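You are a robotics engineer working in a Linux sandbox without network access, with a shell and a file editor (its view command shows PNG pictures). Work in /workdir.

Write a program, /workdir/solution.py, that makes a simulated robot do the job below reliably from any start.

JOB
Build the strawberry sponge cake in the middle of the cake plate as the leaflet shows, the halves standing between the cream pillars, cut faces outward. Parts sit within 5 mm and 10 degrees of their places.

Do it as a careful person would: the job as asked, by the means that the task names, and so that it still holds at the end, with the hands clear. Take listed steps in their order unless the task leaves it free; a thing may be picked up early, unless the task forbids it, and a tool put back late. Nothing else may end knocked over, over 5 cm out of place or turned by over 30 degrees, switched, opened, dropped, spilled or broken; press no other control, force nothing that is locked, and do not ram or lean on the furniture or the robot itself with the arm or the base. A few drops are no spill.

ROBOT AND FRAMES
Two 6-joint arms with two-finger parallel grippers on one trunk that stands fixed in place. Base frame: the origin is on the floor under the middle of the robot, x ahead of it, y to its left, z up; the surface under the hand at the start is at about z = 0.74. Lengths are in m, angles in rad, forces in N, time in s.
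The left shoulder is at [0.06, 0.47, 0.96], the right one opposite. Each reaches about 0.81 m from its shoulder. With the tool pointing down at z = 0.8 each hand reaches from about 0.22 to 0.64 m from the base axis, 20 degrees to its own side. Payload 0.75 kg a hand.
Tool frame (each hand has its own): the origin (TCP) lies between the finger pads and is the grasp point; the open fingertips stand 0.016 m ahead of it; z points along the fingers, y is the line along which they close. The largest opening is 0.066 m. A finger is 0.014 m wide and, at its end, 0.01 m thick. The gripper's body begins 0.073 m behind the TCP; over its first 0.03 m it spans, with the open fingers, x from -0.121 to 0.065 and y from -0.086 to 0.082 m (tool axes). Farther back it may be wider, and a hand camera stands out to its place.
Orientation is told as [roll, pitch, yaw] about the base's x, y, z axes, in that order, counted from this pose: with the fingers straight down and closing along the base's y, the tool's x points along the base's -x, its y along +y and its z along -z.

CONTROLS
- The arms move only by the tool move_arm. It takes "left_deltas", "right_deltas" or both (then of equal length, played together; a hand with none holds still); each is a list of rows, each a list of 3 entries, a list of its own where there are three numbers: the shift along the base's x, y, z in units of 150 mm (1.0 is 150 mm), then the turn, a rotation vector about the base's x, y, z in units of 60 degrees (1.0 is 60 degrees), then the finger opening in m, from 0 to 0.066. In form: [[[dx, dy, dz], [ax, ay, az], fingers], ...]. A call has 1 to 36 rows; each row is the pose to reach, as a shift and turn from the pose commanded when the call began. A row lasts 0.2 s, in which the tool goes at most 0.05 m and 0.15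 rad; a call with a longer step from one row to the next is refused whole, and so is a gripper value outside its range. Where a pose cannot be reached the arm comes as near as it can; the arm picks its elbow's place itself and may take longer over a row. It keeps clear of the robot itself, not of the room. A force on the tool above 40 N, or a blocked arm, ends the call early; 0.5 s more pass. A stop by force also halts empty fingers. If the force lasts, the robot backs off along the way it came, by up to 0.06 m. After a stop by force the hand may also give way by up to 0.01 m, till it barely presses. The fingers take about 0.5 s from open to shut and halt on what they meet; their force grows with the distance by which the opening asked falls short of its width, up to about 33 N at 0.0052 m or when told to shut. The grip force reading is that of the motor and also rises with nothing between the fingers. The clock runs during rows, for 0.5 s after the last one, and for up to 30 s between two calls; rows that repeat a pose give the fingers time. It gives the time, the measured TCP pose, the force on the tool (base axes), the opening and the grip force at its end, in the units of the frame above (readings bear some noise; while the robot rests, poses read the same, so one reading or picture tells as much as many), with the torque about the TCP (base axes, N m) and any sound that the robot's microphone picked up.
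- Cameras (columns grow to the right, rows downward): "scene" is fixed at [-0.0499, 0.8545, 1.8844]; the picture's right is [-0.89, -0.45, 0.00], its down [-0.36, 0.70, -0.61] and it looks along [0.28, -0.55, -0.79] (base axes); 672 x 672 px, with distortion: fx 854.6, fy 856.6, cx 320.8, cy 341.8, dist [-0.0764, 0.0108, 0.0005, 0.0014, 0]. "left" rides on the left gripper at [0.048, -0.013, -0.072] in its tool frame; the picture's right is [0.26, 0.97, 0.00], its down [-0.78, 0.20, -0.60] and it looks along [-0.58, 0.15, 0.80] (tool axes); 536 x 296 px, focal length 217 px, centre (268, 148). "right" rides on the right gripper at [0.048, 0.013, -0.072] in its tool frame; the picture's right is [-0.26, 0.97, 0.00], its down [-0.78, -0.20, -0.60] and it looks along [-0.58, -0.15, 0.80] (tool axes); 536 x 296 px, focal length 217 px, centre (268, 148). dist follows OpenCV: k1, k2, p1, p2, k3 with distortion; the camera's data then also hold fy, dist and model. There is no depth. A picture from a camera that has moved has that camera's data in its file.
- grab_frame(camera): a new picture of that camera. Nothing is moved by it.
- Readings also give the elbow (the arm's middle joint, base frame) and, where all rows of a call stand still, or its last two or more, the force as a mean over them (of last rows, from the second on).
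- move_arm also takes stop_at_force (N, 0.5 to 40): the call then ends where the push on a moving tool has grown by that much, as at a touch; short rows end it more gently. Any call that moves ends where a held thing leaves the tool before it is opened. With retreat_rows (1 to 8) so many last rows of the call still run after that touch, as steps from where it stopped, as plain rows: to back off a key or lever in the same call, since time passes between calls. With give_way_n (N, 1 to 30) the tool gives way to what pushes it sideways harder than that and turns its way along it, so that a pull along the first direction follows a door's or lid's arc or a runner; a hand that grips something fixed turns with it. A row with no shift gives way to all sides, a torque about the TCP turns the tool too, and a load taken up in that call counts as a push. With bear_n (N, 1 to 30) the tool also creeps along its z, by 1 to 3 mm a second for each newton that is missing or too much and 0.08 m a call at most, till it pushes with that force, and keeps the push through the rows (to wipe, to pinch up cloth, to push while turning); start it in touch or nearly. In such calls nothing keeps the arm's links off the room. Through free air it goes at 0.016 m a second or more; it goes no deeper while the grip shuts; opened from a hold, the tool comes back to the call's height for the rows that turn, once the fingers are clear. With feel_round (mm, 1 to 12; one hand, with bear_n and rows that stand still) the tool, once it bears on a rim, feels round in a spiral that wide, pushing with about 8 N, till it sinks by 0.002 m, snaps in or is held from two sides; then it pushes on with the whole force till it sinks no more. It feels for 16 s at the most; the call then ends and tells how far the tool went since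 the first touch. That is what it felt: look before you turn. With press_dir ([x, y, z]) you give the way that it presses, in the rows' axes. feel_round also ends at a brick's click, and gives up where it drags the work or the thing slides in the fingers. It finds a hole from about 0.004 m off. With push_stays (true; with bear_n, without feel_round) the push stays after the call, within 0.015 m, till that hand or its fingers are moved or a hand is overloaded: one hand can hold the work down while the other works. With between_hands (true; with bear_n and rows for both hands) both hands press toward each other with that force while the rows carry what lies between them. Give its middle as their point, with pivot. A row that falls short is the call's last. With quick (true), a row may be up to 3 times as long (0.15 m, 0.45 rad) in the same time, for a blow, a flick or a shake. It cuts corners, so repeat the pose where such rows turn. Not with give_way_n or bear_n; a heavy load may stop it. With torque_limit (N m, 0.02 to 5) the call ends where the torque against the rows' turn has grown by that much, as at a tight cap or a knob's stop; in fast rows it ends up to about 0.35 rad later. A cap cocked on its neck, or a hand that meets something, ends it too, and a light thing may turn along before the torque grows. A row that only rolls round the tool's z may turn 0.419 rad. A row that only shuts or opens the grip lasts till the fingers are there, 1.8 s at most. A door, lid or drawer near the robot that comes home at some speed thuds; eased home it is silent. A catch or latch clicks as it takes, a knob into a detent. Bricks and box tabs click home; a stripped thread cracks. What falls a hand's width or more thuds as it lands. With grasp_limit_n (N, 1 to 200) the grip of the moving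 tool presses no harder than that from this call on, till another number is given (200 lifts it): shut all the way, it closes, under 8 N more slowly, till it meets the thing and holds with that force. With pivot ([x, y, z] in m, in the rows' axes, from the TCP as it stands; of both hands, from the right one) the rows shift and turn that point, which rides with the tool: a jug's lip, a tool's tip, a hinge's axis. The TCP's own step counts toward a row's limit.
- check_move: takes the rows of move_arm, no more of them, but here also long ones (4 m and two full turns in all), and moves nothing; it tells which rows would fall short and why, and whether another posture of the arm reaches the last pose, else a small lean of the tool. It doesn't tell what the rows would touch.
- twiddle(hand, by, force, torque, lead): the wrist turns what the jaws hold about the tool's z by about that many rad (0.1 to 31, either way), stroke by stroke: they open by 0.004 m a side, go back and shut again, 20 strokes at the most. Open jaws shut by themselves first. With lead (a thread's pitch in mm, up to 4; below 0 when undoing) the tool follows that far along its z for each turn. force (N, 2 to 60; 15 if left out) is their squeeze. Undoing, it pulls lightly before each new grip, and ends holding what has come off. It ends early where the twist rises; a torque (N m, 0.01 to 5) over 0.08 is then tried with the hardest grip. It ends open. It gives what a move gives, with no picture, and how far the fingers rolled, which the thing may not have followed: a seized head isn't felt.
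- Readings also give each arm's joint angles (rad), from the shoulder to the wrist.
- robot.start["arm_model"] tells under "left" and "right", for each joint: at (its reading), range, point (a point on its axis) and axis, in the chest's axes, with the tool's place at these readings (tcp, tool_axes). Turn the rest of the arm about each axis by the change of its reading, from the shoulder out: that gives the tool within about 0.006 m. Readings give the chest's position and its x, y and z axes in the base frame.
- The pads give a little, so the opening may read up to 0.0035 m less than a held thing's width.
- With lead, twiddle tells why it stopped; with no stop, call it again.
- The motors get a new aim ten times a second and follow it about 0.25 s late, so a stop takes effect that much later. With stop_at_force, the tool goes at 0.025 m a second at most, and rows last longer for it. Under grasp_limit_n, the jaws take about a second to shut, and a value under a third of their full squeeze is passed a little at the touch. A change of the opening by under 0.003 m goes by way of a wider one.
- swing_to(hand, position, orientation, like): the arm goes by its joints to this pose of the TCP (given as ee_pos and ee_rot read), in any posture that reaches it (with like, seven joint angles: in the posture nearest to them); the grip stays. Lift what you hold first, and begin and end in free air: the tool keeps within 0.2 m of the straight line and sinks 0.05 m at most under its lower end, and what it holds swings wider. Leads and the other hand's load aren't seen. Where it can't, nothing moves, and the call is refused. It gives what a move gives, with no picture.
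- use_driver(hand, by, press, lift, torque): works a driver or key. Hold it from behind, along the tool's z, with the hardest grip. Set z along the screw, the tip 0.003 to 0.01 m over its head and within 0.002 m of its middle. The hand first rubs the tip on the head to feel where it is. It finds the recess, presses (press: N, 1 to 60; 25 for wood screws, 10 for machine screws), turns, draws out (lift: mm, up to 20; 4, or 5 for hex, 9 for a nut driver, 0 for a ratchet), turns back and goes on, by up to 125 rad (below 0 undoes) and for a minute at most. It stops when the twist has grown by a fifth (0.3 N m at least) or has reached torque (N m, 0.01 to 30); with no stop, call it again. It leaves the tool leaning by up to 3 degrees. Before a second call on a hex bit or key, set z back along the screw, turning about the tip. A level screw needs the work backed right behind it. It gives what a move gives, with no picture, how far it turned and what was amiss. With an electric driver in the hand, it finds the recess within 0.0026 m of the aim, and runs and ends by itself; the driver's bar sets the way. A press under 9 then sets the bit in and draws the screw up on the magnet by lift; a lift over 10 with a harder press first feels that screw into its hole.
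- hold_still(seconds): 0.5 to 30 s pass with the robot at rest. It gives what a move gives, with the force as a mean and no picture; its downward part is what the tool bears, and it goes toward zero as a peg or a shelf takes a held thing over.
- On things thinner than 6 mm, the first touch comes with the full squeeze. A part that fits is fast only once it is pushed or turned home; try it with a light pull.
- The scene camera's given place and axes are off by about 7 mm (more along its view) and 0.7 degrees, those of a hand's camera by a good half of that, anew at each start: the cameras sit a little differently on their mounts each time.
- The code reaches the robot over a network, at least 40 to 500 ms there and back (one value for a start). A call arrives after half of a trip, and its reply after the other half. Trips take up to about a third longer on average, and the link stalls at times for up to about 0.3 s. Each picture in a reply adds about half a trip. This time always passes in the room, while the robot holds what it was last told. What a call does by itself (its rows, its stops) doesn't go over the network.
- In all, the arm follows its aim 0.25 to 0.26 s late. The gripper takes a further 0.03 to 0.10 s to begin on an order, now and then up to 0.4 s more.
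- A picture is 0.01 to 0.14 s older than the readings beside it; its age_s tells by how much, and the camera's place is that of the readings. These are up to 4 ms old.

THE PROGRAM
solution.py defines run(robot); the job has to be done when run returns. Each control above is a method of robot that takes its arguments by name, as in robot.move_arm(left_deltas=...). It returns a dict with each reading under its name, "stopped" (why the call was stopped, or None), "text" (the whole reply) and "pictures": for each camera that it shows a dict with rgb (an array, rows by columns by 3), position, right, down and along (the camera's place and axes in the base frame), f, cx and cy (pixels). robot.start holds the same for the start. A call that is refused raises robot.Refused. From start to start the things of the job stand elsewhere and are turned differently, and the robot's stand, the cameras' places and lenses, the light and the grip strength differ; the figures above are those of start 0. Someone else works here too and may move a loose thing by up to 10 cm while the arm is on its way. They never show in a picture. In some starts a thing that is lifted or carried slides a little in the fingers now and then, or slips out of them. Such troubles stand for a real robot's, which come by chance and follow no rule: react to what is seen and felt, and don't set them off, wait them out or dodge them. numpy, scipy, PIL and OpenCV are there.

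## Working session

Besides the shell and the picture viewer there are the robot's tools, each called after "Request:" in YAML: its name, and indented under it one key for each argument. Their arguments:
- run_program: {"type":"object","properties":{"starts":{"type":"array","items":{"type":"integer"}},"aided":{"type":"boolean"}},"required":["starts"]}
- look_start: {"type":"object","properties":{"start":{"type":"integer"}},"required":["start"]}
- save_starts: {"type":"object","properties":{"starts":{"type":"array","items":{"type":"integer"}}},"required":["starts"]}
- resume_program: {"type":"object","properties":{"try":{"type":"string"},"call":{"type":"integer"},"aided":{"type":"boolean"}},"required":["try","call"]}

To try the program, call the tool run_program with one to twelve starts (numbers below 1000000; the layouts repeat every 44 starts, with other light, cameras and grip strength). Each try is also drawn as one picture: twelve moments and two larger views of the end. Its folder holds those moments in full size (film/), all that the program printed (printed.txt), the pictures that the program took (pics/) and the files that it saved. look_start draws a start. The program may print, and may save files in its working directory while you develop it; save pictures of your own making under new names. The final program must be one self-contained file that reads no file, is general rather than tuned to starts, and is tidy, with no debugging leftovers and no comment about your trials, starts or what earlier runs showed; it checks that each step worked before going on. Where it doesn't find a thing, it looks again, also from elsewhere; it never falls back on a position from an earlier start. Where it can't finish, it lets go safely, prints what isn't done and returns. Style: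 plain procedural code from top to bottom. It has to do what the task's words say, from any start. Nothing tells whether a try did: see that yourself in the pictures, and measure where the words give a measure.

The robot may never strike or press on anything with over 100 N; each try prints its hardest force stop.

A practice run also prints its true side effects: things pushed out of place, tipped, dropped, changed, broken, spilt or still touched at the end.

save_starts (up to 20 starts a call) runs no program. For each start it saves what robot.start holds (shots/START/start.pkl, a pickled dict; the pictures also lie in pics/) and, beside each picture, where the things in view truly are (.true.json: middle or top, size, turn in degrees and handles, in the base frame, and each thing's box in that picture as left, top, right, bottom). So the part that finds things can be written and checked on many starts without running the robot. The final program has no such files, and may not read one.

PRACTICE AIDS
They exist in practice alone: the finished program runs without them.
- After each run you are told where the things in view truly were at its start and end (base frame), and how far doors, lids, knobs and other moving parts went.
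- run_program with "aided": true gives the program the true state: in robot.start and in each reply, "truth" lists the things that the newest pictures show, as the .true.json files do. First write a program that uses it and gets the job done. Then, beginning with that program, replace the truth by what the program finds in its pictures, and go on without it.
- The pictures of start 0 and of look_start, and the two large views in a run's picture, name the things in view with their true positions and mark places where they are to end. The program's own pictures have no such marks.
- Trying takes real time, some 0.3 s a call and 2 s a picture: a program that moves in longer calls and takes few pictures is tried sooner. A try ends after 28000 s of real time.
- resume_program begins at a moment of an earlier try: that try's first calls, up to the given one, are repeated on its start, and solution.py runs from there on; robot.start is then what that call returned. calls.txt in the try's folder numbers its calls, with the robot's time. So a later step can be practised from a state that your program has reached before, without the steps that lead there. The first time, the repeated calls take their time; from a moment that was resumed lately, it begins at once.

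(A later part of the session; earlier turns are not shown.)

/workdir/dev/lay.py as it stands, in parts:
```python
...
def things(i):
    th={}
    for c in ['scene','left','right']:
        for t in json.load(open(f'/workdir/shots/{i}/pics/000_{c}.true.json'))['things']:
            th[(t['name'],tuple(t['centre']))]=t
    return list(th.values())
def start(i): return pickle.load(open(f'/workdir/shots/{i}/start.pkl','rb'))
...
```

```bash
cd /workdir && cat dev/m1.py && cat dev/e2.py
```

```text
import numpy as np, cv2, pickle, time
from scipy.spatial.transform import Rotation as Rot
from types import SimpleNamespace
np.set_printoptions(precision=1,suppress=True,linewidth=170)
SHOULDER={'left':np.array([.06,.47,.96]),'right':np.array([.06,-.47,.96])}
UP,FORE,HAND,KINK=np.hypot(.3,.06),.3,.1997,np.arctan2(.06,.3)
DOWN=np.diag([-1.,1,-1])
PLAY=np.array([2.5,12,7,3.5,3.5,2])*1e-3
S=SimpleNamespace()
def rz(a): c,s=np.cos(a),np.sin(a); return np.array([[c,-s,0],[s,c,0],[0,0,1.]])
def ry(a): c,s=np.cos(a),np.sin(a); return np.array([[c,0,s],[0,1.,0],[-s,0,c]])
def rx(a): c,s=np.cos(a),np.sin(a); return np.array([[1.,0,0],[0,c,-s],[0,s,c]])
def att(heading,tilt,roll=0): return rz(heading)@ry(-tilt)@rx(roll)@DOWN
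def deg(*a): return att(*np.radians(a))
def wrap(a): return (a+np.pi)%(2*np.pi)-np.pi
def fk(h,q):
    A=rz(q[0]); e=A@ry(q[1]+KINK)[:,2]*UP; B=A@ry(q[1]+q[2]); w=SHOULDER[h]+e+B[:,2]*FORE
    R=B@rz(q[3])@ry(q[4])@rz(q[5])
    return w+HAND*R[:,2],R
def ik(h,p,R):
    w=p-HAND*R[:,2]-SHOULDER[h]; d=min(np.linalg.norm(w),0.6)
    bend=np.arccos(np.clip((d*d-UP*UP-FORE*FORE)/(2*UP*FORE),-1,1))
    q0=np.arctan2(w[1],w[0]); q1=np.arctan2(np.hypot(w[0],w[1]),w[2])-np.arctan2(FORE*np.sin(bend),UP+FORE*np.cos(bend))-KINK; q2=bend+KINK
    M=(rz(q0)@ry(q1+q2)).T@R
    return np.array([q0,q1,q2,np.arctan2(M[1,2],M[0,2]),np.arccos(M[2,2]),np.arctan2(M[2,1],-M[2,0])])
def joints(h):
    return ik(h,np.array(S.last[h+'_ee_pos']),Rot.from_euler('xyz',S.last[h+'_ee_rot']).as_matrix()@DOWN)
def pose(h): return fk(h,joints(h)+S.off[h])
def sag(q):
    fore=np.sin(q[1]+q[2])
    return 1e-3*np.array([0,-11*np.sin(q[1]+KINK)-11*fore,-8*fore,8*fore*np.sin(q[3])*np.sin(q[4]),0,0])
def euler(h,p,R):
    r,t,y=Rot.from_matrix(R@DOWN).as_euler('xyz'); w=p-HAND*R[:,2]-SHOULDER[h]; az=np.arctan2(w[1],w[0])
    return np.array([az+wrap(y-az),-t,r])
def line(h,a,b,step):
    e0,e1=euler(h,*a),euler(h,*b)
    n=int(max(np.linalg.norm(b[0]-a[0])/step,np.linalg.norm(e1-e0)/min(0.12,step*8)))+1
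    return [ik(h,a[0]+(b[0]-a[0])*k/n,att(*(e0+(e1-e0)*k/n)))-S.off[h] for k in range(1,n+1)]
def drive(h,path,relax=True,**kw):
    for i in range(0,len(path),30):
        part=path[i:i+30]; last=i+30>=len(path)
        q0=joints(h); lead=S.lead[h].copy(); cmd=[q0+lead+sag(q0)]; prev=q0; moved=np.zeros(6)
        for q in part:
            d=q-prev; prev=q
            moved=np.where(moved*d>0,moved+d,d)
            lead=np.where(abs(moved)>1e-3,PLAY*np.sign(moved),lead)
            cmd.append(q+lead+sag(q))
        edge=cmd[-1]
        if relax and last: cmd+=[edge,edge-lead*0.8]
        P=[fk(h,c) for c in cmd]; rows=[]; a=np.zeros(6)
        for p,R in P[1:]:
            b=np.r_[p-P[0][0],Rot.from_matrix(R@P[0][1].T).as_rotvec()]
            n=int(max(np.linalg.norm((b-a)[:3])/0.049,np.linalg.norm((b-a)[3:])/0.145))+1 if np.linalg.norm((b-a)[3:])<3 else 1
            for k in range(1,n+1):
                c=a+(b-a)*k/n; rows.append([list(c[:3]/0.15),list(c[3:]/(np.pi/3)),S.grip[h]])
            a=b
        S.last=S.robot.move_arm(**{h+'_deltas':rows[:36]},**kw)
        q=joints(h)
        held=np.clip(edge-q-sag(q),-PLAY,PLAY)
        S.lead[h]=np.where((abs(moved)>4e-3)&(abs(q-q0)>2e-3),lead,held)+cmd[-1]-edge
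        if S.last['stopped']: log('stopped',S.last['stopped']); break
def move(h,p,R,step=0.03,tol=None,**kw):
    p=np.array(p,float)
    for i in range(4):
        drive(h,line(h,pose(h),(p,R),step),**kw)
        q,Q=pose(h)
        log(' move' if i==0 else '   fix',h,np.round(p*1e3),'err',(q-p)*1e3,np.degrees(Rot.from_matrix(Q@R.T).as_rotvec()),'F',np.round(S.last[h+'_contact_force']))
        if tol is None or np.linalg.norm(q-p)<tol: break
def grip(h,g,**kw):
    S.grip[h]=g; S.last=S.robot.move_arm(**{h+'_deltas':[[[0,0,0],[0,0,0],g]]*2},**kw)
    log(' grip',g,S.last[h+'_gripper_width'],S.last[h+'_grip_force'],S.last['stopped'])
def snap(c,name=None):
    r=S.robot.grab_frame(camera=c); r['state']=S.last; r['pose']={h:pose(h) for h in SHOULDER}
    S.log.append((c,name,r))
    if name: cv2.imwrite(name+'.png',r['pictures'][c]['rgb'][:,:,::-1])
    return r
def log(*a): print(*a,file=S.file,flush=True)
def init(robot):
    S.robot=robot; S.last=robot.start; S.grip={'left':0.066,'right':0.066}; S.log=[]; S.file=open('log.txt','w')
    S.lead={h:np.zeros(6) for h in SHOULDER}
    S.off={'left':np.radians([-0.54,0.4,0.56,1.85,-0.82,1.81]),'right':np.radians([0.11,0.06,0.33,-0.1,-0.74,1.03])}
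def true(name,near=None):
    T=[t for c in ('scene','left','right') for t in S.robot.grab_frame(camera=c)['truth'] if t['name']==name]
    if near is not None: T.sort(key=lambda t:np.linalg.norm(np.array(t['centre'])[:2]-near[:2]))
    t=T[0] if T else None
    log('TRUE',name,t and (t['centre'],t['yaw'],t['tilt'],t['size'],t['foot_top_z']))
    return t
def park(h): move(h,[0.2,0.55 if h=='left' else -0.55,1.05],deg(0,0),0.045)
def noise(robot):
    move('left',[0.45,0.10,0.95],deg(-40,20),0.04); move('right',[0.38,-0.32,0.95],deg(30,0),0.04)
    out={}
    for name,dz,rows,kw,n in [('a',-1,1,{},25),('b',-1,3,{},25),('c',-0.1,1,{},20),('d',-1,1,{'stop_at_force':35},20),('e',0,1,{},10),('f',-3,3,{},8)]:
        out[name]=[]
        for k in range(n):
            r=[[[0,0,dz/150],[0,0,0],0.066]]*rows
            S.last=robot.move_arm(left_deltas=r,right_deltas=r,**kw)
            out[name].append({k:v for k,v in S.last.items() if k!='text'})
    pickle.dump(out,open('out.pkl','wb'))
    move('left',[0.45,0.10,0.95],deg(-40,20),0.04); park('left')
    for i,(p,a) in enumerate([([0.56,-0.02,0.86],(0,-35,10)),([0.57,-0.01,0.85],(0,-30,10)),([0.57,0.0,0.84],(0,-20,15)),([0.575,-0.01,0.835],(0,-10,20))]):
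        move('right',p,deg(*a)); grip('right',0.066); snap('right',f'leaf{i}')
    for i,a in enumerate([(0,0,0),(45,0,0),(90,20,0),(45,40,0),(0,40,0),(130,20,0),(-40,-10,0)]):
        move('right',[0.52,0.024,0.81],deg(*a)); snap('right',f'rose{i}')
    move('right',[0.45,0.0,0.9],deg(20,20)); park('right')
    for i,a in enumerate([(-40,-35,0),(-40,0,0),(-40,40,0)]):
        move('left',[0.384,0.216,0.86],deg(*a)); snap('left',f'pick{i}')
    move('left',[0.3,0.3,0.9],deg(-40,0))
    for i,a in enumerate([(-76,0,0),(-76,40,0),(-20,30,0),(14,30,0)]):
        move('left',[0.345,0.242,0.86],deg(*a)); move('left',[0.345,0.242,0.80],deg(*a)); snap('left',f'half{i}'); move('left',[0.345,0.242,0.86],deg(*a))
def carry(h,a,Ra,b,Rb,op,force,name,tag,zs=0.9,other=None,clear=0.05):
    a=np.array(a,float); b=np.array(b,float); up=np.array([0,0,1.])
    S.grip[h]=op
    move(h,[a[0],a[1],zs],Ra,0.04); move(h,a+up*clear,Ra,0.02); snap(h,tag+'0'); move(h,a+up*0.012,Ra,0.01,tol=0.0015); move(h,a,Ra,0.005)
    g=pose(h)
    grip(h,0,grasp_limit_n=force); snap(h,tag+'1'); true(name,a)
    move(h,[a[0],a[1],zs],Ra,0.015); true(name,a); snap(h,tag+'2'); log('w',S.last[h+'_gripper_width'])
    d=Rb@Ra.T@(g[0]-a); b=b+d
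    move(h,[b[0],b[1],zs],Rb,0.025); snap(h,tag+'3'); move(h,b+up*0.012,Rb,0.01,tol=0.0012); snap(h,tag+'4'); true(name,b)
    if other: snap(other,tag+'5')
    move(h,b,Rb,0.004); true(name,b); log('w',S.last[h+'_gripper_width'])
    grip(h,op); true(name,b); snap(h,tag+'6')
    move(h,b+up*clear,Rb,0.01); snap(h,tag+'7'); move(h,[b[0],b[1],zs],Rb,0.03);
    return true(name,b)
def halves(robot):
    move('right',[0.3,-0.13,0.86],deg(70,30),0.04)
    t=carry('left',[0.485,0.315,0.826],deg(0,15),[0.367,0.014,0.797],deg(-45,15),0.066,200,'pillared sponge','sp',0.92,'right')
    c=np.array(t['centre']); y0=t['yaw']
    for k,(p,yaw,flip,tilt,slot,f) in enumerate([([0.345,0.242,0.764],-166,90,0,-105,8),([0.279,0.205,0.762],-34,-90,25,15,8),([0.352,0.441,0.762],-46,90,-20,-165,200)]):
        a=np.radians(slot); b=[c[0]+0.06*np.cos(a),c[1]+0.06*np.sin(a),p[2]+0.027]
        carry('left',p,deg(yaw+flip,tilt),b,deg(slot+flip,tilt),0.03,f,'strawberry half',f'h{k}',0.88,'right')
        log('WANT',b,slot)
def berries(robot):
    move('left',[0.3,0.15,0.86],deg(-70,30),0.04)
    t=carry('right',[0.465,-0.261,0.819],deg(0,20),[0.367,0.014,0.79],deg(60,20),0.06,200,'nested sponge','sp',0.9,'left')
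    c=np.array(t['centre']); y0=t['yaw']
    for k,(p,hd,tilt,slot,f) in enumerate([([0.265,-0.355,0.762],0,0,30,8),([0.332,-0.224,0.76],-90+180,40,90,200)]):
        a=np.radians(slot); b=[c[0]+0.0555*np.cos(a),c[1]+0.0555*np.sin(a),p[2]+0.027]
        carry('right',p,deg(hd,tilt),b,deg(60,tilt),0.045,f,'hulled strawberry',f'b{k}',0.86,'left')
        log('WANT',b,slot)
    move('right',[0.3,-0.15,0.86],deg(70,30),0.04)
    move('left',[0.3,0.2,0.95],deg(-40,20),0.04)
    carry('left',[0.384,0.216,0.829],deg(-40,20),[c[0],c[1],0.812],deg(-60,20),0.04,15,'flower pick','pk',0.9,'right')
def run(robot):
    init(robot); f=robot.start['pictures']['scene']['f']
    try: (noise if abs(f-732.6)<1 else halves if abs(f-820.9)<1 else berries)(robot)
    finally: pickle.dump((robot.start,S.log),open('log.pkl','wb'))
```

```bash
cd /workdir && cat dev/lay.py dev/geo.py dev/rect.py dev/bundle.py dev/mont.py
```

```text
import json,pickle,numpy as np,cv2
def things(i):
    th={}
    for c in ['scene','left','right']:
        for t in json.load(open(f'/workdir/shots/{i}/pics/000_{c}.true.json'))['things']:
            th[(t['name'],tuple(t['centre']))]=t
    return list(th.values())
def start(i): return pickle.load(open(f'/workdir/shots/{i}/start.pkl','rb'))
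def proj(p,X):
    X=np.asarray(X,float)-p['position']; x=X@p['right']/(X@p['along']); y=X@p['down']/(X@p['along'])
    if 'dist' in p:
        k1,k2,p1,p2,k3=p['dist']; r=x*x+y*y; s=1+k1*r+k2*r*r
        x,y=x*s+2*p1*x*y+p2*(r+2*x*x),y*s+p1*(r+2*y*y)+2*p2*x*y
    return np.stack([p['cx']+p['f']*x,p['cy']+p.get('fy',p['f'])*y],-1)
def ortho(p,x0,x1,y0,y1,z,res):
    xs=np.arange(x1,x0,-res);ys=np.arange(y1,y0,-res)
    X=np.stack(np.broadcast_arrays(xs[:,None],ys[None,:],z),-1)
    uv=proj(p,X).astype(np.float32)
    return cv2.remap(p['rgb'],uv[...,0],uv[...,1],cv2.INTER_CUBIC)
import sys,pickle; sys.path.insert(0,'dev')
exec(open('src/10_head.py').read())
np.set_printoptions(precision=2,suppress=True,linewidth=170)
def mk(c,r):
    p=r['pictures'][c]; L=np.log(p['rgb'].astype(np.float32)+12)
    return Record(hand=c,q=read_joints(c,r['state']),position=p['position'],axes=np.array([p['right'],p['down'],p['along']]).T,rgb=p['rgb'],red=L[...,0]-L[...,1]+0.6*(L[...,2]-L[...,1]),dark=-L[...,0],opening=r['state'][c+'_gripper_width'],truth=r.get('truth'))
def camera(v,e):
    p0,R0=forward(v.hand,v.q); p,R=forward(v.hand,v.q+e[:6])
    return p+R@(R0.T@(v.position-p0)+e[6:9]), R@Rotation.from_rotvec(e[9:]).as_matrix()@R0.T@v.axes
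def project(cam,X):
    Y=(X-cam[0])@cam[1]; return Y[...,:2]/np.maximum(Y[...,2:],1e-3)*216.9+[268,148]
def oldcal(run):
    D=pickle.load(open(f'dev/cal_{run}.pkl','rb')); out={}
    for h in HANDS:
        V=[(Record(hand=h,q=read_joints(h,s),position=p['position'],axes=np.array([p['right'],p['down'],p['along']]).T),x,sd) for c,s,p,x,sd,med in D if c==h and sd[:3].max()<0.0015 and med<0.45]
        def res(e):
            o=[]
            for v,x,sd in V:
                p,R=camera(v,e); o.append((np.r_[p-v.position,Rotation.from_matrix(R@v.axes.T).as_rotvec()]-x)/(sd+np.array([3e-4]*3+[1e-3]*3)))
            return np.r_[np.ravel(o),e/np.array([.05]*6+[.004]*3+[.007]*3)]
        out[h]=least_squares(res,np.zeros(12),loss='soft_l1').x
    return out
if __name__=='__main__':
    C={s:oldcal(f'006_start{s}') for s in (5,49,93)}
    pickle.dump(C,open('dev/cal0.pkl','wb'))
    for s in C:
        for h in HANDS: print(s,h,np.degrees(C[s][h][:6]),C[s][h][6:9]*1e3,np.degrees(C[s][h][9:]))
exec(open('dev/geo.py').read().split("if __name__")[0])
C=pickle.load(open('dev/cal1.pkl','rb'))
def views(run):
    s=int(run.split('start')[1]); L=pickle.load(open(f'runs/{run}/log.pkl','rb')); L=L[1] if isinstance(L,tuple) else L
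    o={}
    for k,(c,n,r) in enumerate(L):
        if c=='scene': continue
        v=mk(c,r); v.cam=camera(v,C[s][c]); v.tool=forward(c,v.q+C[s][c][:6]); v.state=r['state']; v.cal=C[s]; o[n or k]=v
    return o
def plane(v,o,a,b,ra,rb,res,name='',step=0.01):
    A=np.arange(ra[0],ra[1],res); B=np.arange(rb[1],rb[0],-res)
    u=project(v.cam,np.array(o)+A[None,:,None]*a+B[:,None,None]*b).astype(np.float32)
    im=cv2.remap(v.rgb,u[...,0],u[...,1],cv2.INTER_CUBIC)[:,:,::-1].copy(); im=(255*(im/255.)**0.7).astype(np.uint8); g=im.copy()
    for k in range(int(np.ceil(ra[0]/step)),int(ra[1]/step)+1):
        x=int((k*step-ra[0])/res); cv2.line(g,(x,0),(x,len(B)),(255,255,0)); cv2.putText(im,str(round(k*step*1e3)),(x+1,len(B)-3),0,0.33,(255,0,0))
    for k in range(int(np.ceil(rb[0]/step)),int(rb[1]/step)+1):
        y=int((rb[1]-k*step)/res); cv2.line(g,(0,y),(len(A),y),(255,255,0)); cv2.putText(im,str(round(k*step*1e3)),(1,y-2),0,0.33,(255,0,0))
    return cv2.putText(cv2.addWeighted(im,0.75,g,0.25,0),name,(30,12),0,0.45,(0,255,255))
def side(v,c,w,z0,z1,res,name=''):
    d=np.array([c[0],c[1],(z0+z1)/2])-v.cam[0]; a=unit(np.cross(d,UP))
    return plane(v,[c[0],c[1],0],a,UP,(-w,w),(z0,z1),res,f'{name} el {np.degrees(np.arcsin(-unit(d)[2])):.0f} d {length(d):.2f}')
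def sheet(ims,cols,path='view/a.png'):
    H=max(i.shape[0] for i in ims);W=max(i.shape[1] for i in ims)
    ims=[cv2.copyMakeBorder(i,0,H-i.shape[0]+2,0,W-i.shape[1]+2,0) for i in ims]
    while len(ims)%cols: ims.append(np.zeros_like(ims[0]))
    cv2.imwrite(path,np.vstack([np.hstack(ims[k:k+cols]) for k in range(0,len(ims),cols)]))
exec(open('dev/rect.py').read())
def circle(c,r,z,n):
    o=outward(np.arange(n)*2*np.pi/n); return np.array([c[0],c[1],z])+r*o,o
def fmask(V,h):
    m=np.percentile([v.rgb.max(2) for k,v in V.items() if v.hand==h and not isinstance(k,str)],80,axis=0)
    return cv2.dilate((m<75).astype(np.uint8),np.ones((7,7),np.uint8))>0
def edges(v,cam,X,o,chan,kind,reach,mask):
    u=project(cam,X); t=unit(project(cam,X+1e-4*np.cross(UP,o))-u); n=t[:,::-1]*[1,-1]
    if kind=='step': n*=np.sign(((project(cam,X+1e-4*UP)-u)*n).sum(1))[:,None]
    s=np.arange(-reach-4,reach+4.01,0.25); P=u[:,None]+n[:,None]*s[:,None]
    f=map_coordinates(chan,[P[...,1],P[...,0]],order=1)
    g=gaussian_filter1d(f,3,axis=1)
    if kind=='line': r=g-np.maximum(np.roll(g,12,1),np.roll(g,-12,1))
    elif kind=='band': r=gaussian_filter1d(f,8,axis=1)-gaussian_filter1d(f,24,axis=1)
    else: r=np.roll(g,3,1)-np.roll(g,-3,1)
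    r=r[:,16:-16]; k=r.argmax(1); U=u+n*s[16:-16][k][:,None]
    ok=(r.max(1)>0.04)&(k>0)&(k<r.shape[1]-1)&(U>4).all(1)&(U<[531,291]).all(1)
    ok[ok]=~mask[U[ok,1].astype(int),U[ok,0].astype(int)]
    return ok,U,n
names='r1 r2 px py nx ny nyaw nr nrr nz br bz0 bz1 sx sy'.split()
g0=np.array([.0869,.1037,.367,.014,.465,-.261,0,.0555,.0177,.807,.0792,.775,.796,.485,.315])
def model(g):
    r1,r2,px,py,nx,ny,nyaw,nr,nrr,nz,br,bz0,bz1,sx,sy=g
    N=[circle(np.array([nx,ny,0])+nr*outward(nyaw+k*SIXTH),nrr,nz,16) for k in range(6)]
    F=[(*circle((px,py),r1,.75,72),'dark','line',1),(*circle((px,py),r2,.75,72),'dark','line',1),(np.vstack([n[0] for n in N]),np.vstack([n[1] for n in N]),'red','band',1)]
    for c in ((nx,ny),(sx,sy)): F+=[(*circle(c,br,bz0,60),'red','step',-1),(*circle(c,br,bz1,60),'red','step',1)]
    return F
def pack(V):
    return V
out={}
for s in (5,49,93):
    V=views(f'006_start{s}'); M={h:fmask(V,h) for h in HANDS}
    L=[v for k,v in V.items() if not isinstance(k,str)]
    if s==5:
        W=views('011_start5'); L+=[W[k] for k in W if k[:3] in('ros','pic','hal')]
    e=np.r_[C[s]['left'],C[s]['right']]; g=g0.copy(); x=np.r_[e,g]
    pri=np.r_[np.tile([.05]*6+[.004]*3+[.007]*3,2),[1,1,.0005,.0005,.0005,.0005,1,1,1,1,1,1,1,.0005,.0005]]
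    for reach in (4,3,2):
        F=model(x[24:]); O=[]
        for v in L:
            k=HANDS.index(v.hand); cam=camera(v,x[12*k:12*k+12]); o=[]
            for j,(X,w,ch,kind,sg) in enumerate(F):
                ok,U,n=edges(v,cam,X,w,getattr(v,ch)*sg,kind,reach,M[v.hand])
                if kind=='step': ok&=(unit(cam[0]-X)*w).sum(1)>0.35
                if j==1 and reach>3: ok[:]=False
                ok&=length(X-cam[0])<0.42
                o.append((ok,U,n))
            O.append([np.concatenate(a) for a in zip(*o)])
        def res(x,split=False):
            X=np.vstack([f[0] for f in model(x[24:])]); r=[]
            for v,(ok,U,n) in zip(L,O):
                k=HANDS.index(v.hand); r.append(((project(camera(v,x[12*k:12*k+12]),X[ok])-U[ok])*n[ok]).sum(1))
            return r if split else np.r_[np.concatenate(r),3*(x-np.r_[np.zeros(24),g0])/pri]
        sol=least_squares(res,x,loss='soft_l1',f_scale=reach/4,x_scale='jac',max_nfev=4); x=sol.x
    print(s,len(L),len(sol.fun),np.median(abs(sol.fun)),{k:round(float(a)*1e3,1) for k,a in zip(names,x[24:])})
    out[s]={'left':x[:12],'right':x[12:24]}
    for h in HANDS: print('  ',h,np.degrees(out[s][h][:6]),out[s][h][6:9]*1e3,np.degrees(out[s][h][9:]))
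pickle.dump(out,open('dev/cal1.pkl','wb'))
import cv2,numpy as np,sys
out,cols,sc=sys.argv[1],int(sys.argv[2]),float(sys.argv[3])
ims=[cv2.imread(f) for f in sys.argv[4:]]
ims=[cv2.resize(i,None,fx=sc,fy=sc,interpolation=cv2.INTER_CUBIC if sc>1 else cv2.INTER_AREA) for i in ims]
H=max(i.shape[0] for i in ims);W=max(i.shape[1] for i in ims)
ims=[cv2.putText(cv2.copyMakeBorder(i,0,H-i.shape[0]+2,0,W-i.shape[1]+2,0),f.split('/')[-1][:-4],(3,14),0,0.5,(0,255,255),1) for i,f in zip(ims,sys.argv[4:])]
while len(ims)%cols: ims.append(np.zeros_like(ims[0]))
cv2.imwrite(out,np.vstack([np.hstack(ims[k:k+cols]) for k in range(0,len(ims),cols)]))
```

View /workdir/start0/pics/000_scene.png

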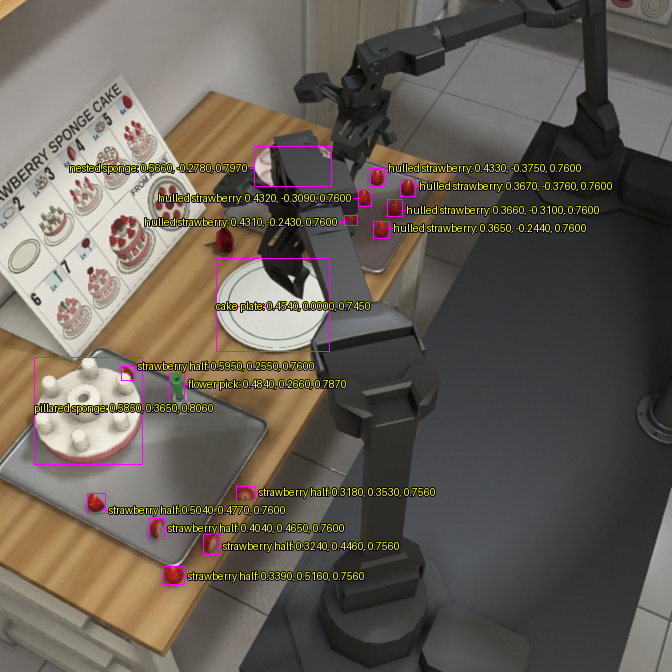

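```bash
cd /workdir && cat > /tmp/ls.py <<'E'
import sys; sys.path.insert(0,'dev')
from lay import *
for i in range(34):
    T=things(i); s=''
    for n,tag in [('cake plate','P'),('pillared sponge','S'),('nested sponge','N'),('flower pick','K'),('rose','R')]:
        for t in T:
            if n in t['name'] and (n!='rose' or 'holder' not in t['name']):
                s+=f" {tag}({t['centre'][0]*1e3:.0f},{t['centre'][1]*1e3:.0f}"+(f",y{t['yaw']:.0f},t{t['tilt']:.0f}" if tag=='R' else '')+')'
    H=[t for t in T if t['name']=='strawberry half']; B=[t for t in T if t['name']=='hulled strawberry']
    s+=' H '+' '.join(f"{t['centre'][0]*1e2:.0f},{t['centre'][1]*1e2:.0f}" for t in H)
    s+=' B x%.0f-%.0f y%.0f..%.0f'%(min(t['centre'][0] for t in B)*100,max(t['centre'][0] for t in B)*100,min(t['centre'][1] for t in B)*100,max(t['centre'][1] for t in B)*100) if B else ''
    print(i,s)
print(set(t['name'] for i in range(34) for t in things(i)))
print(things(0)[0])
E
python3 /tmp/ls.py; cat dev/overview.py; cat dev/plot.py
```

```text
0  P(454,0) S(585,365) N(566,-278) K(484,266) H 60,26 50,48 32,45 34,52 32,35 40,46 B x36-43 y-38..-24
1  P(490,-31) S(585,265) N(580,-383) K(484,166) H 41,28 53,46 33,32 46,23 48,38 56,14 B x36-45 y-48..-34
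2  P(487,9) S(585,315) N(573,-268) K(484,216) H 35,15 42,28 36,48 41,41 49,44 32,37 B x37-44 y-36..-23
3  P(399,7) S(535,315) N(535,-295) K(434,216) H 33,32 26,46 55,2 36,19 52,43 50,51 B x34-41 y-39..-25
4  P(517,64) S(635,365) N(629,-233) K(534,266) H 52,34 49,48 41,36 62,24 45,27 37,30 B x43-50 y-33..-19
5  P(367,14) S(485,315) N(465,-261) K(384,216) H 35,44 47,21 56,20 29,51 28,20 34,24 B x26-33 y-36..-22
6  P(489,-58) S(618,251) N(622,-346) K(514,154) H 61,14 46,30 56,14 45,24 40,38 52,47 B x42-50 y-43..-29
7  P(451,-14) S(573,306) N(585,-295) K(469,209) H 38,23 37,43 52,19 42,30 35,51 59,3 B x38-45 y-39..-26
8  P(483,-58) S(585,215) N(568,-369) K(484,116) R(379,-267,y44,t64) H 53,38 42,28 32,13 44,11 56,33 B x37-44 y-47..-33
9  P(498,92) S(585,365) N(572,-236) K(484,266) H 36,57 40,31 54,55 32,31 36,46 48,55 B x37-44 y-34..-21
10  P(457,16) S(585,315) N(563,-322) K(484,216) H 31,25 36,21 36,34 36,41 40,20 32,36 B x36-43 y-42..-28
11  P(420,10) S(535,315) N(535,-295) K(434,215) H 27,30 46,43 28,37 34,50 34,23 60,12 B x33-40 y-40..-26
12  P(551,45) S(585,365) N(585,-245) K(484,266) H 41,57 33,51 48,36 37,37 64,24 42,28 B x38-46 y-34..-21
13  P(462,49) S(585,315) N(585,-295) K(484,216) H 44,21 46,43 58,48 60,14 42,26 39,41 B x38-45 y-39..-24
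14  P(566,-2) S(685,315) N(682,-287) K(584,216) H 41,24 49,38 44,50 42,42 50,21 71,19 B x48-55 y-38..-25
15  P(626,67) S(671,364) N(675,-254) K(569,265) H 46,52 46,44 49,25 64,49 53,41 54,34 B x47-56 y-35..-21
16  P(426,-96) S(566,211) N(573,-389) K(468,108) H 55,10 45,22 46,17 34,26 39,40 34,8 B x37-44 y-48..-35
17  P(510,-104) S(623,199) N(628,-400) K(516,107) H 41,29 47,29 46,42 43,10 61,32 57,39 B x43-50 y-49..-36
18  P(456,-35) S(469,270) N(485,-345) K(363,176) H 33,28 35,35 34,47 44,40 47,14 38,40 B x28-35 y-44..-31
19  P(500,-57) S(635,265) N(623,-367) K(534,166) H 37,18 49,18 49,33 36,24 59,15 44,36 B x42-50 y-46..-33
20  P(497,104) S(585,415) N(571,-244) K(484,316) H 48,38 32,47 66,18 57,29 39,46 55,62 B x36-44 y-33..-19
21  P(536,-24) S(635,265) N(623,-337) K(534,166) H 44,44 46,15 48,37 39,46 52,21 66,44 B x42-50 y-45..-31
22  P(428,11) S(535,315) N(520,-342) K(434,216) H 28,22 35,50 61,20 37,39 61,11 42,41 B x32-39 y-43..-29
23  P(547,-83) S(585,265) N(569,-355) K(484,165) H 32,26 39,18 32,20 45,14 38,44 43,45 B x37-44 y-45..-32
24  P(563,-29) S(635,265) N(625,-349) K(534,166) H 37,10 50,20 46,25 53,47 46,44 50,34 B x42-49 y-44..-30
25  P(613,52) S(685,365) N(685,-245) K(584,266) H 44,54 42,29 42,38 48,25 53,25 63,54 B x48-55 y-34..-21
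26  P(588,-21) S(619,270) N(619,-316) K(517,172) H 46,24 40,17 48,30 61,15 44,18 51,47 B x42-48 y-41..-28
27  P(473,24) S(535,365) N(530,-267) K(434,266) H 30,34 33,43 39,52 53,25 40,42 60,17 B x33-40 y-37..-24
28  P(605,79) S(685,415) N(674,-238) K(584,316) H 51,47 70,62 49,33 42,37 49,39 70,23 B x47-54 y-33..-20
29  P(518,-119) S(635,215) N(633,-398) K(534,116) H 62,11 39,2 69,11 48,28 50,19 42,12 B x43-50 y-49..-36
30  P(545,-72) S(685,265) N(673,-360) K(584,166) H 41,16 53,18 67,14 54,44 56,32 58,38 B x47-54 y-46..-33
31  P(509,35) S(585,365) N(571,-282) K(484,266) H 33,47 56,54 47,42 44,28 43,56 42,36 B x37-44 y-38..-25
32  P(535,40) S(585,315) N(580,-266) K(484,216) H 32,27 49,43 31,50 44,50 46,36 37,50 B x38-45 y-36..-23
33  P(495,-33) S(585,265) N(585,-345) K(484,166) H 48,22 36,45 31,29 33,20 43,15 56,14 B x38-45 y-44..-31
{'hulled strawberry', 'cake plate', 'strawberry half', 'pillared sponge', 'nested sponge', 'flower pick', 'sugar rose'}
{'name': 'cake plate', 'centre': [0.454, 0.0, 0.745], 'size': [0.22, 0.22, 0.01], 'yaw': -1.0, 'tilt': 0, 'foot_top_z': [0.74, 0.75], 'box': [315, 0, 501, 114]}
import pickle,json,cv2,numpy as np,sys
ids=[int(a) for a in sys.argv[2:]]
ims=[pickle.load(open(f'shots/{i}/start.pkl','rb'))['pictures']['scene']['rgb'] for i in ids]
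ims=[cv2.putText(np.ascontiguousarray(im),str(i),(10,40),0,1.2,(255,255,0),2) for i,im in zip(ids,ims)]
while len(ims)%3: ims.append(np.zeros_like(ims[0]))
m=np.vstack([np.hstack(ims[k:k+3]) for k in range(0,len(ims),3)])
cv2.imwrite(sys.argv[1],m[:,:,::-1])
import cv2,numpy as np
COL=[(200,0,0),(0,0,220),(0,150,0),(0,140,220),(150,0,150),(0,0,0)]
def panel(series,title='',W=330,H=240):
    im=np.full((H,W,3),255,np.uint8); xs=np.concatenate([s[0] for s in series]); ys=np.concatenate([s[1] for s in series])
    x0,x1,y0,y1=xs.min(),xs.max()+1e-9,ys.min(),ys.max()+1e-9
    f=lambda x,y:np.stack([10+(W-20)*(np.asarray(x)-x0)/(x1-x0),H-20-(H-40)*(np.asarray(y)-y0)/(y1-y0)],-1).astype(np.int32)
    if y0<0<y1: cv2.line(im,tuple(f(x0,0)),tuple(f(x1,0)),(200,200,200))
    for s,c in zip(series,COL):
        P=f(*s[:2])
        if len(s)<3: cv2.polylines(im,[P],False,c,1,cv2.LINE_AA)
        for p in P: cv2.circle(im,tuple(p),1,c,-1)
    cv2.putText(im,f'{title} y {y0:.3g}..{y1:.3g} x {x0:.3g}..{x1:.3g}',(3,12),0,0.4,(0,0,0),1); cv2.rectangle(im,(0,0),(W-1,H-1),(0,0,0))
    return im
def grid(ims,cols,path):
    ims=list(ims)
    while len(ims)%cols: ims.append(np.zeros_like(ims[0]))
    cv2.imwrite(path,np.vstack([np.hstack(ims[k:k+cols]) for k in range(0,len(ims),cols)]))
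```

View /workdir/view/leaf3.png

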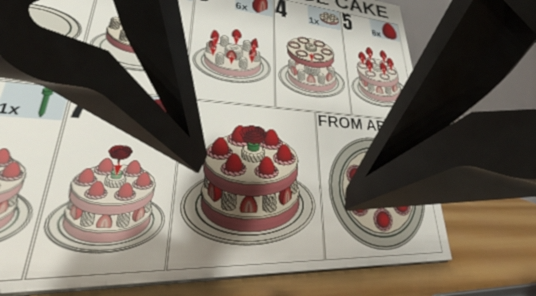

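```bash
cd /workdir && ls runs/011_start49 runs/011_start93 runs/011_start5 runs/006_start5 | tr '\n' ' ' && python3 dev/mont.py view/a.png 3 1 runs/011_start49/{sp0,sp3,sp5,h00,h01,h04,h05,h07,h17}.png runs/011_start93/{sp0,b00,pk0}.png
```

```text
runs/006_start5: calls.txt f_left_00.png f_left_10.png f_left_20.png f_left_30.png f_left_40.png f_left_50.png f_left_66.png f_right_00.png f_right_10.png f_right_20.png f_right_30.png f_right_40.png f_right_50.png f_right_66.png film film.png log.pkl pics printed.txt solution.py  runs/011_start49: calls.txt film film.png h00.png h01.png h02.png h03.png h04.png h05.png h06.png h07.png h10.png h11.png h12.png h13.png h14.png h15.png h16.png h17.png h20.png h21.png h22.png h23.png h24.png h25.png h26.png h27.png log.pkl log.txt pics printed.txt solution.py sp0.png sp1.png sp2.png sp3.png sp4.png sp5.png sp6.png sp7.png  runs/011_start5: calls.txt film film.png half0.png half1.png half2.png half3.png leaf0.png leaf1.png leaf2.png leaf3.png log.pkl log.txt out.pkl pick0.png pick1.png pick2.png pics printed.txt rose0.png rose1.png rose2.png rose3.png rose4.png rose5.png rose6.png solution.py  runs/011_start93: b00.png b01.png b02.png b03.png b04.png b05.png b06.png b07.png b10.png b11.png b12.png b13.png b14.png b15.png b16.png b17.png calls.txt film film.png log.pkl log.txt pics pk0.png pk1.png pk2.png pk3.png pk4.png pk5.png pk6.png pk7.png printed.txt solution.py sp0.png sp1.png sp2.png sp3.png sp4.png sp5.png sp6.png sp7.png 
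```

View /workdir/view/a.png

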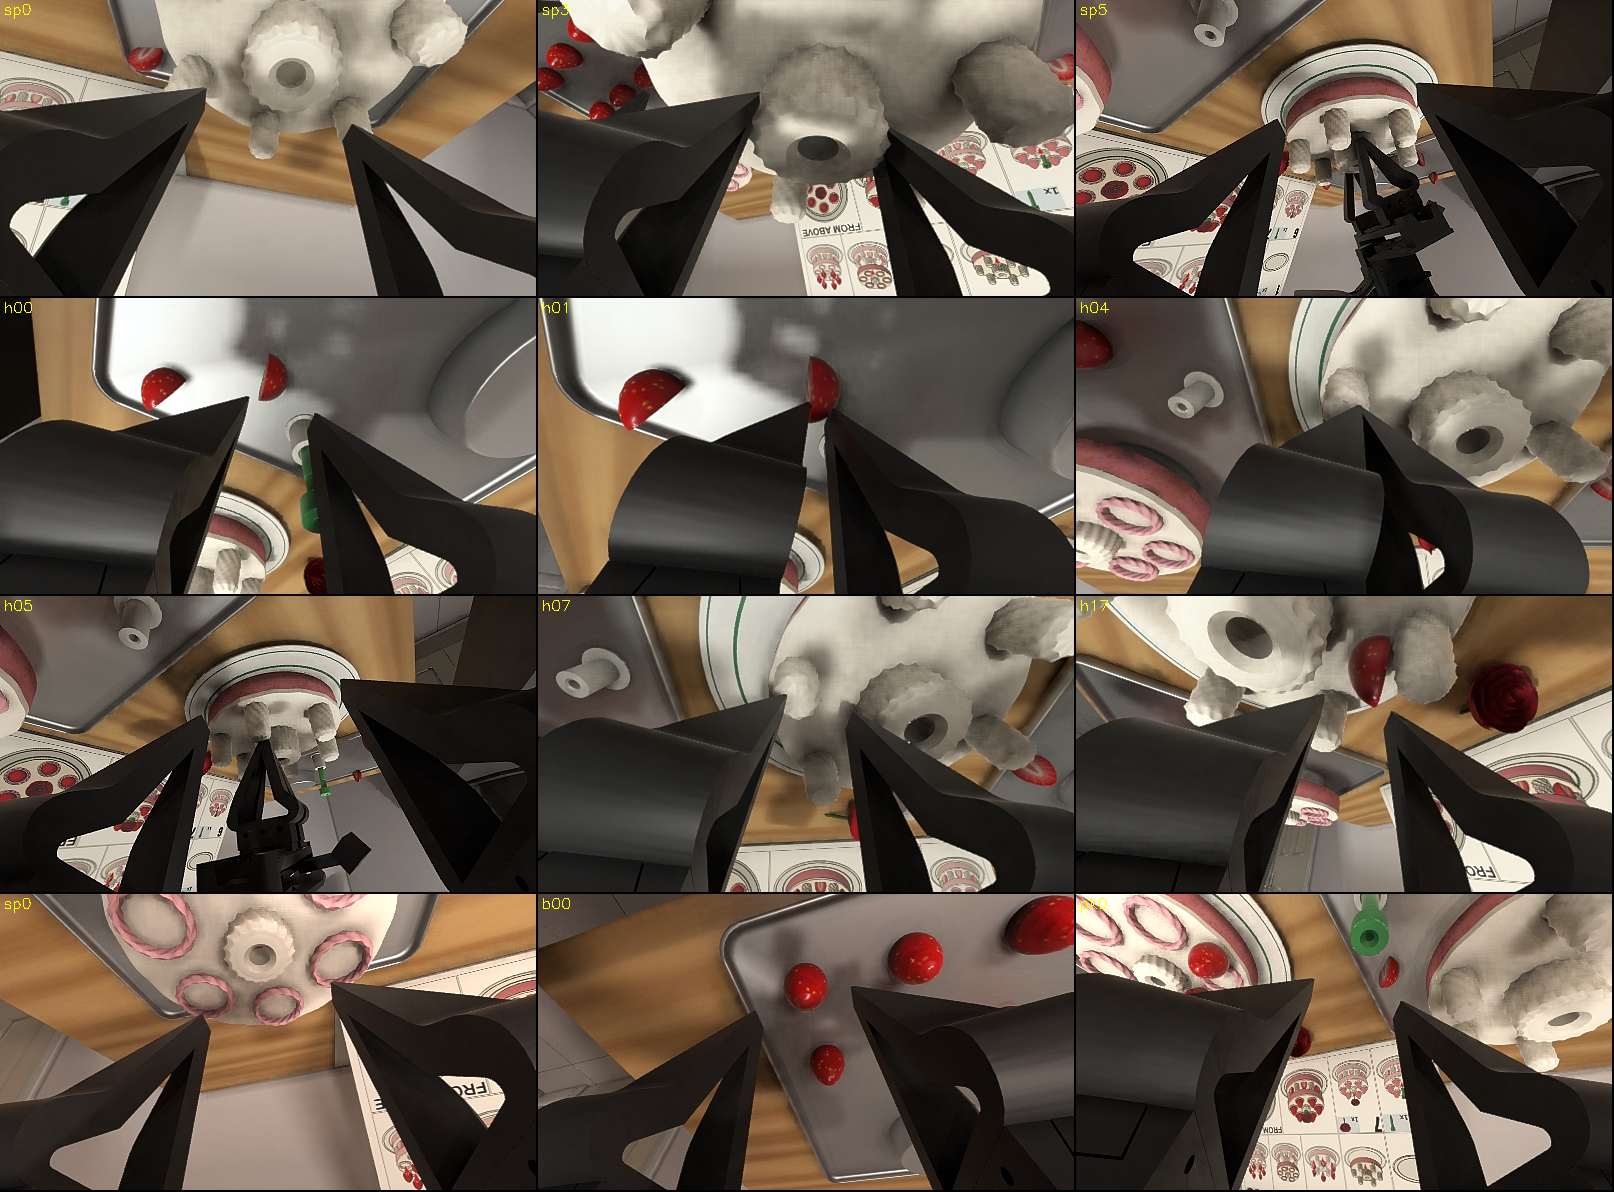

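```bash
cd /workdir && cat > /tmp/ls.py <<'E'
import sys; sys.path.insert(0,'dev')
from lay import *
D=[];tl=[]
for i in range(34):
    T=things(i)
    S=[t for t in T if t['name']=='pillared sponge'][0]; a=np.radians(S['yaw']+90); R=np.array([[np.cos(a),-np.sin(a)],[np.sin(a),np.cos(a)]])
    for t in T:
        if t['name']=='strawberry half':
            d=R.T@(np.array(t['centre'][:2])-S['centre'][:2])+[0.075,0]
            D.append(max(abs(d[0])-0.17,abs(d[1])-0.14)); tl.append(t['tilt'])
        if 'rose' in t['name']: print(i,t)
    print(i,S['yaw'],end='; ')
print(np.sort(np.round(np.array(D)*1e3)).astype(int).tolist()); print(sorted(set(tl)))
print(start(0)['pictures']['left'].keys())
E
python3 /tmp/ls.py; cat runs/011_start49/printed.txt | tail -30 | cut -c1-300
```

```text
0 -90.0; 1 -90.0; 2 -90.0; 3 -90.0; 4 -90.0; 5 -90.0; 6 -91.0; 7 -92.0; 8 {'name': 'sugar rose', 'centre': [0.379, -0.267, 0.757], 'size': [0.042, 0.042, 0.058], 'yaw': 44.0, 'tilt': 64, 'foot_top_z': [0.722, 0.793], 'box': [238, 9, 273, 51]}
8 -90.0; 9 -90.0; 10 -90.0; 11 -90.0; 12 -90.0; 13 -90.0; 14 -90.0; 15 -91.0; 16 -88.0; 17 -94.0; 18 -93.0; 19 -90.0; 20 -90.0; 21 -90.0; 22 -90.0; 23 -90.0; 24 -90.0; 25 -90.0; 26 -91.0; 27 -90.0; 28 -90.0; 29 -90.0; 30 -90.0; 31 -90.0; 32 -90.0; 33 -90.0; [-130, -127, -114, -112, -112, -110, -110, -106, -105, -101, -97, -93, -93, -91, -90, -86, -86, -84, -83, -82, -81, -81, -80, -79, -79, -78, -76, -74, -73, -69, -69, -68, -68, -67, -64, -64, -60, -59, -59, -58, -54, -52, -51, -50, -49, -49, -48, -47, -47, -46, -45, -44, -43, -42, -41, -40, -36, -34, -34, -34, -34, -33, -33, -32, -32, -31, -31, -31, -30, -30, -30, -29, -29, -29, -29, -29, -28, -28, -28, -27, -27, -26, -25, -24, -24, -24, -24, -23, -23, -22, -22, -22, -22, -22, -22, -21, -20, -20, -20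, -19, -19, -19, -19, -18, -18, -18, -18, -18, -17, -17, -16, -16, -16, -15, -15, -15, -15, -14, -13, -13, -12, -12, 8, 9, 10, 11, 11, 11, 12, 14, 15, 16, 17, 19, 20, 20, 20, 21, 21, 21, 22, 22, 23, 23, 24, 24, 24, 25, 25, 25, 25, 25, 25, 26, 27, 28, 29, 29, 31, 31, 34, 34, 37, 37, 38, 38, 39, 39, 40, 41, 42, 43, 44, 46, 47, 48, 48, 49, 49, 50, 50, 51, 52, 53, 53, 55, 55, 55, 56, 58, 58, 58, 61, 61, 63, 65, 67, 68, 71, 81, 92, 132, 157]
[0]
dict_keys(['position', 'right', 'down', 'along', 'f', 'cx', 'cy', 'age_s', 'rgb'])
```

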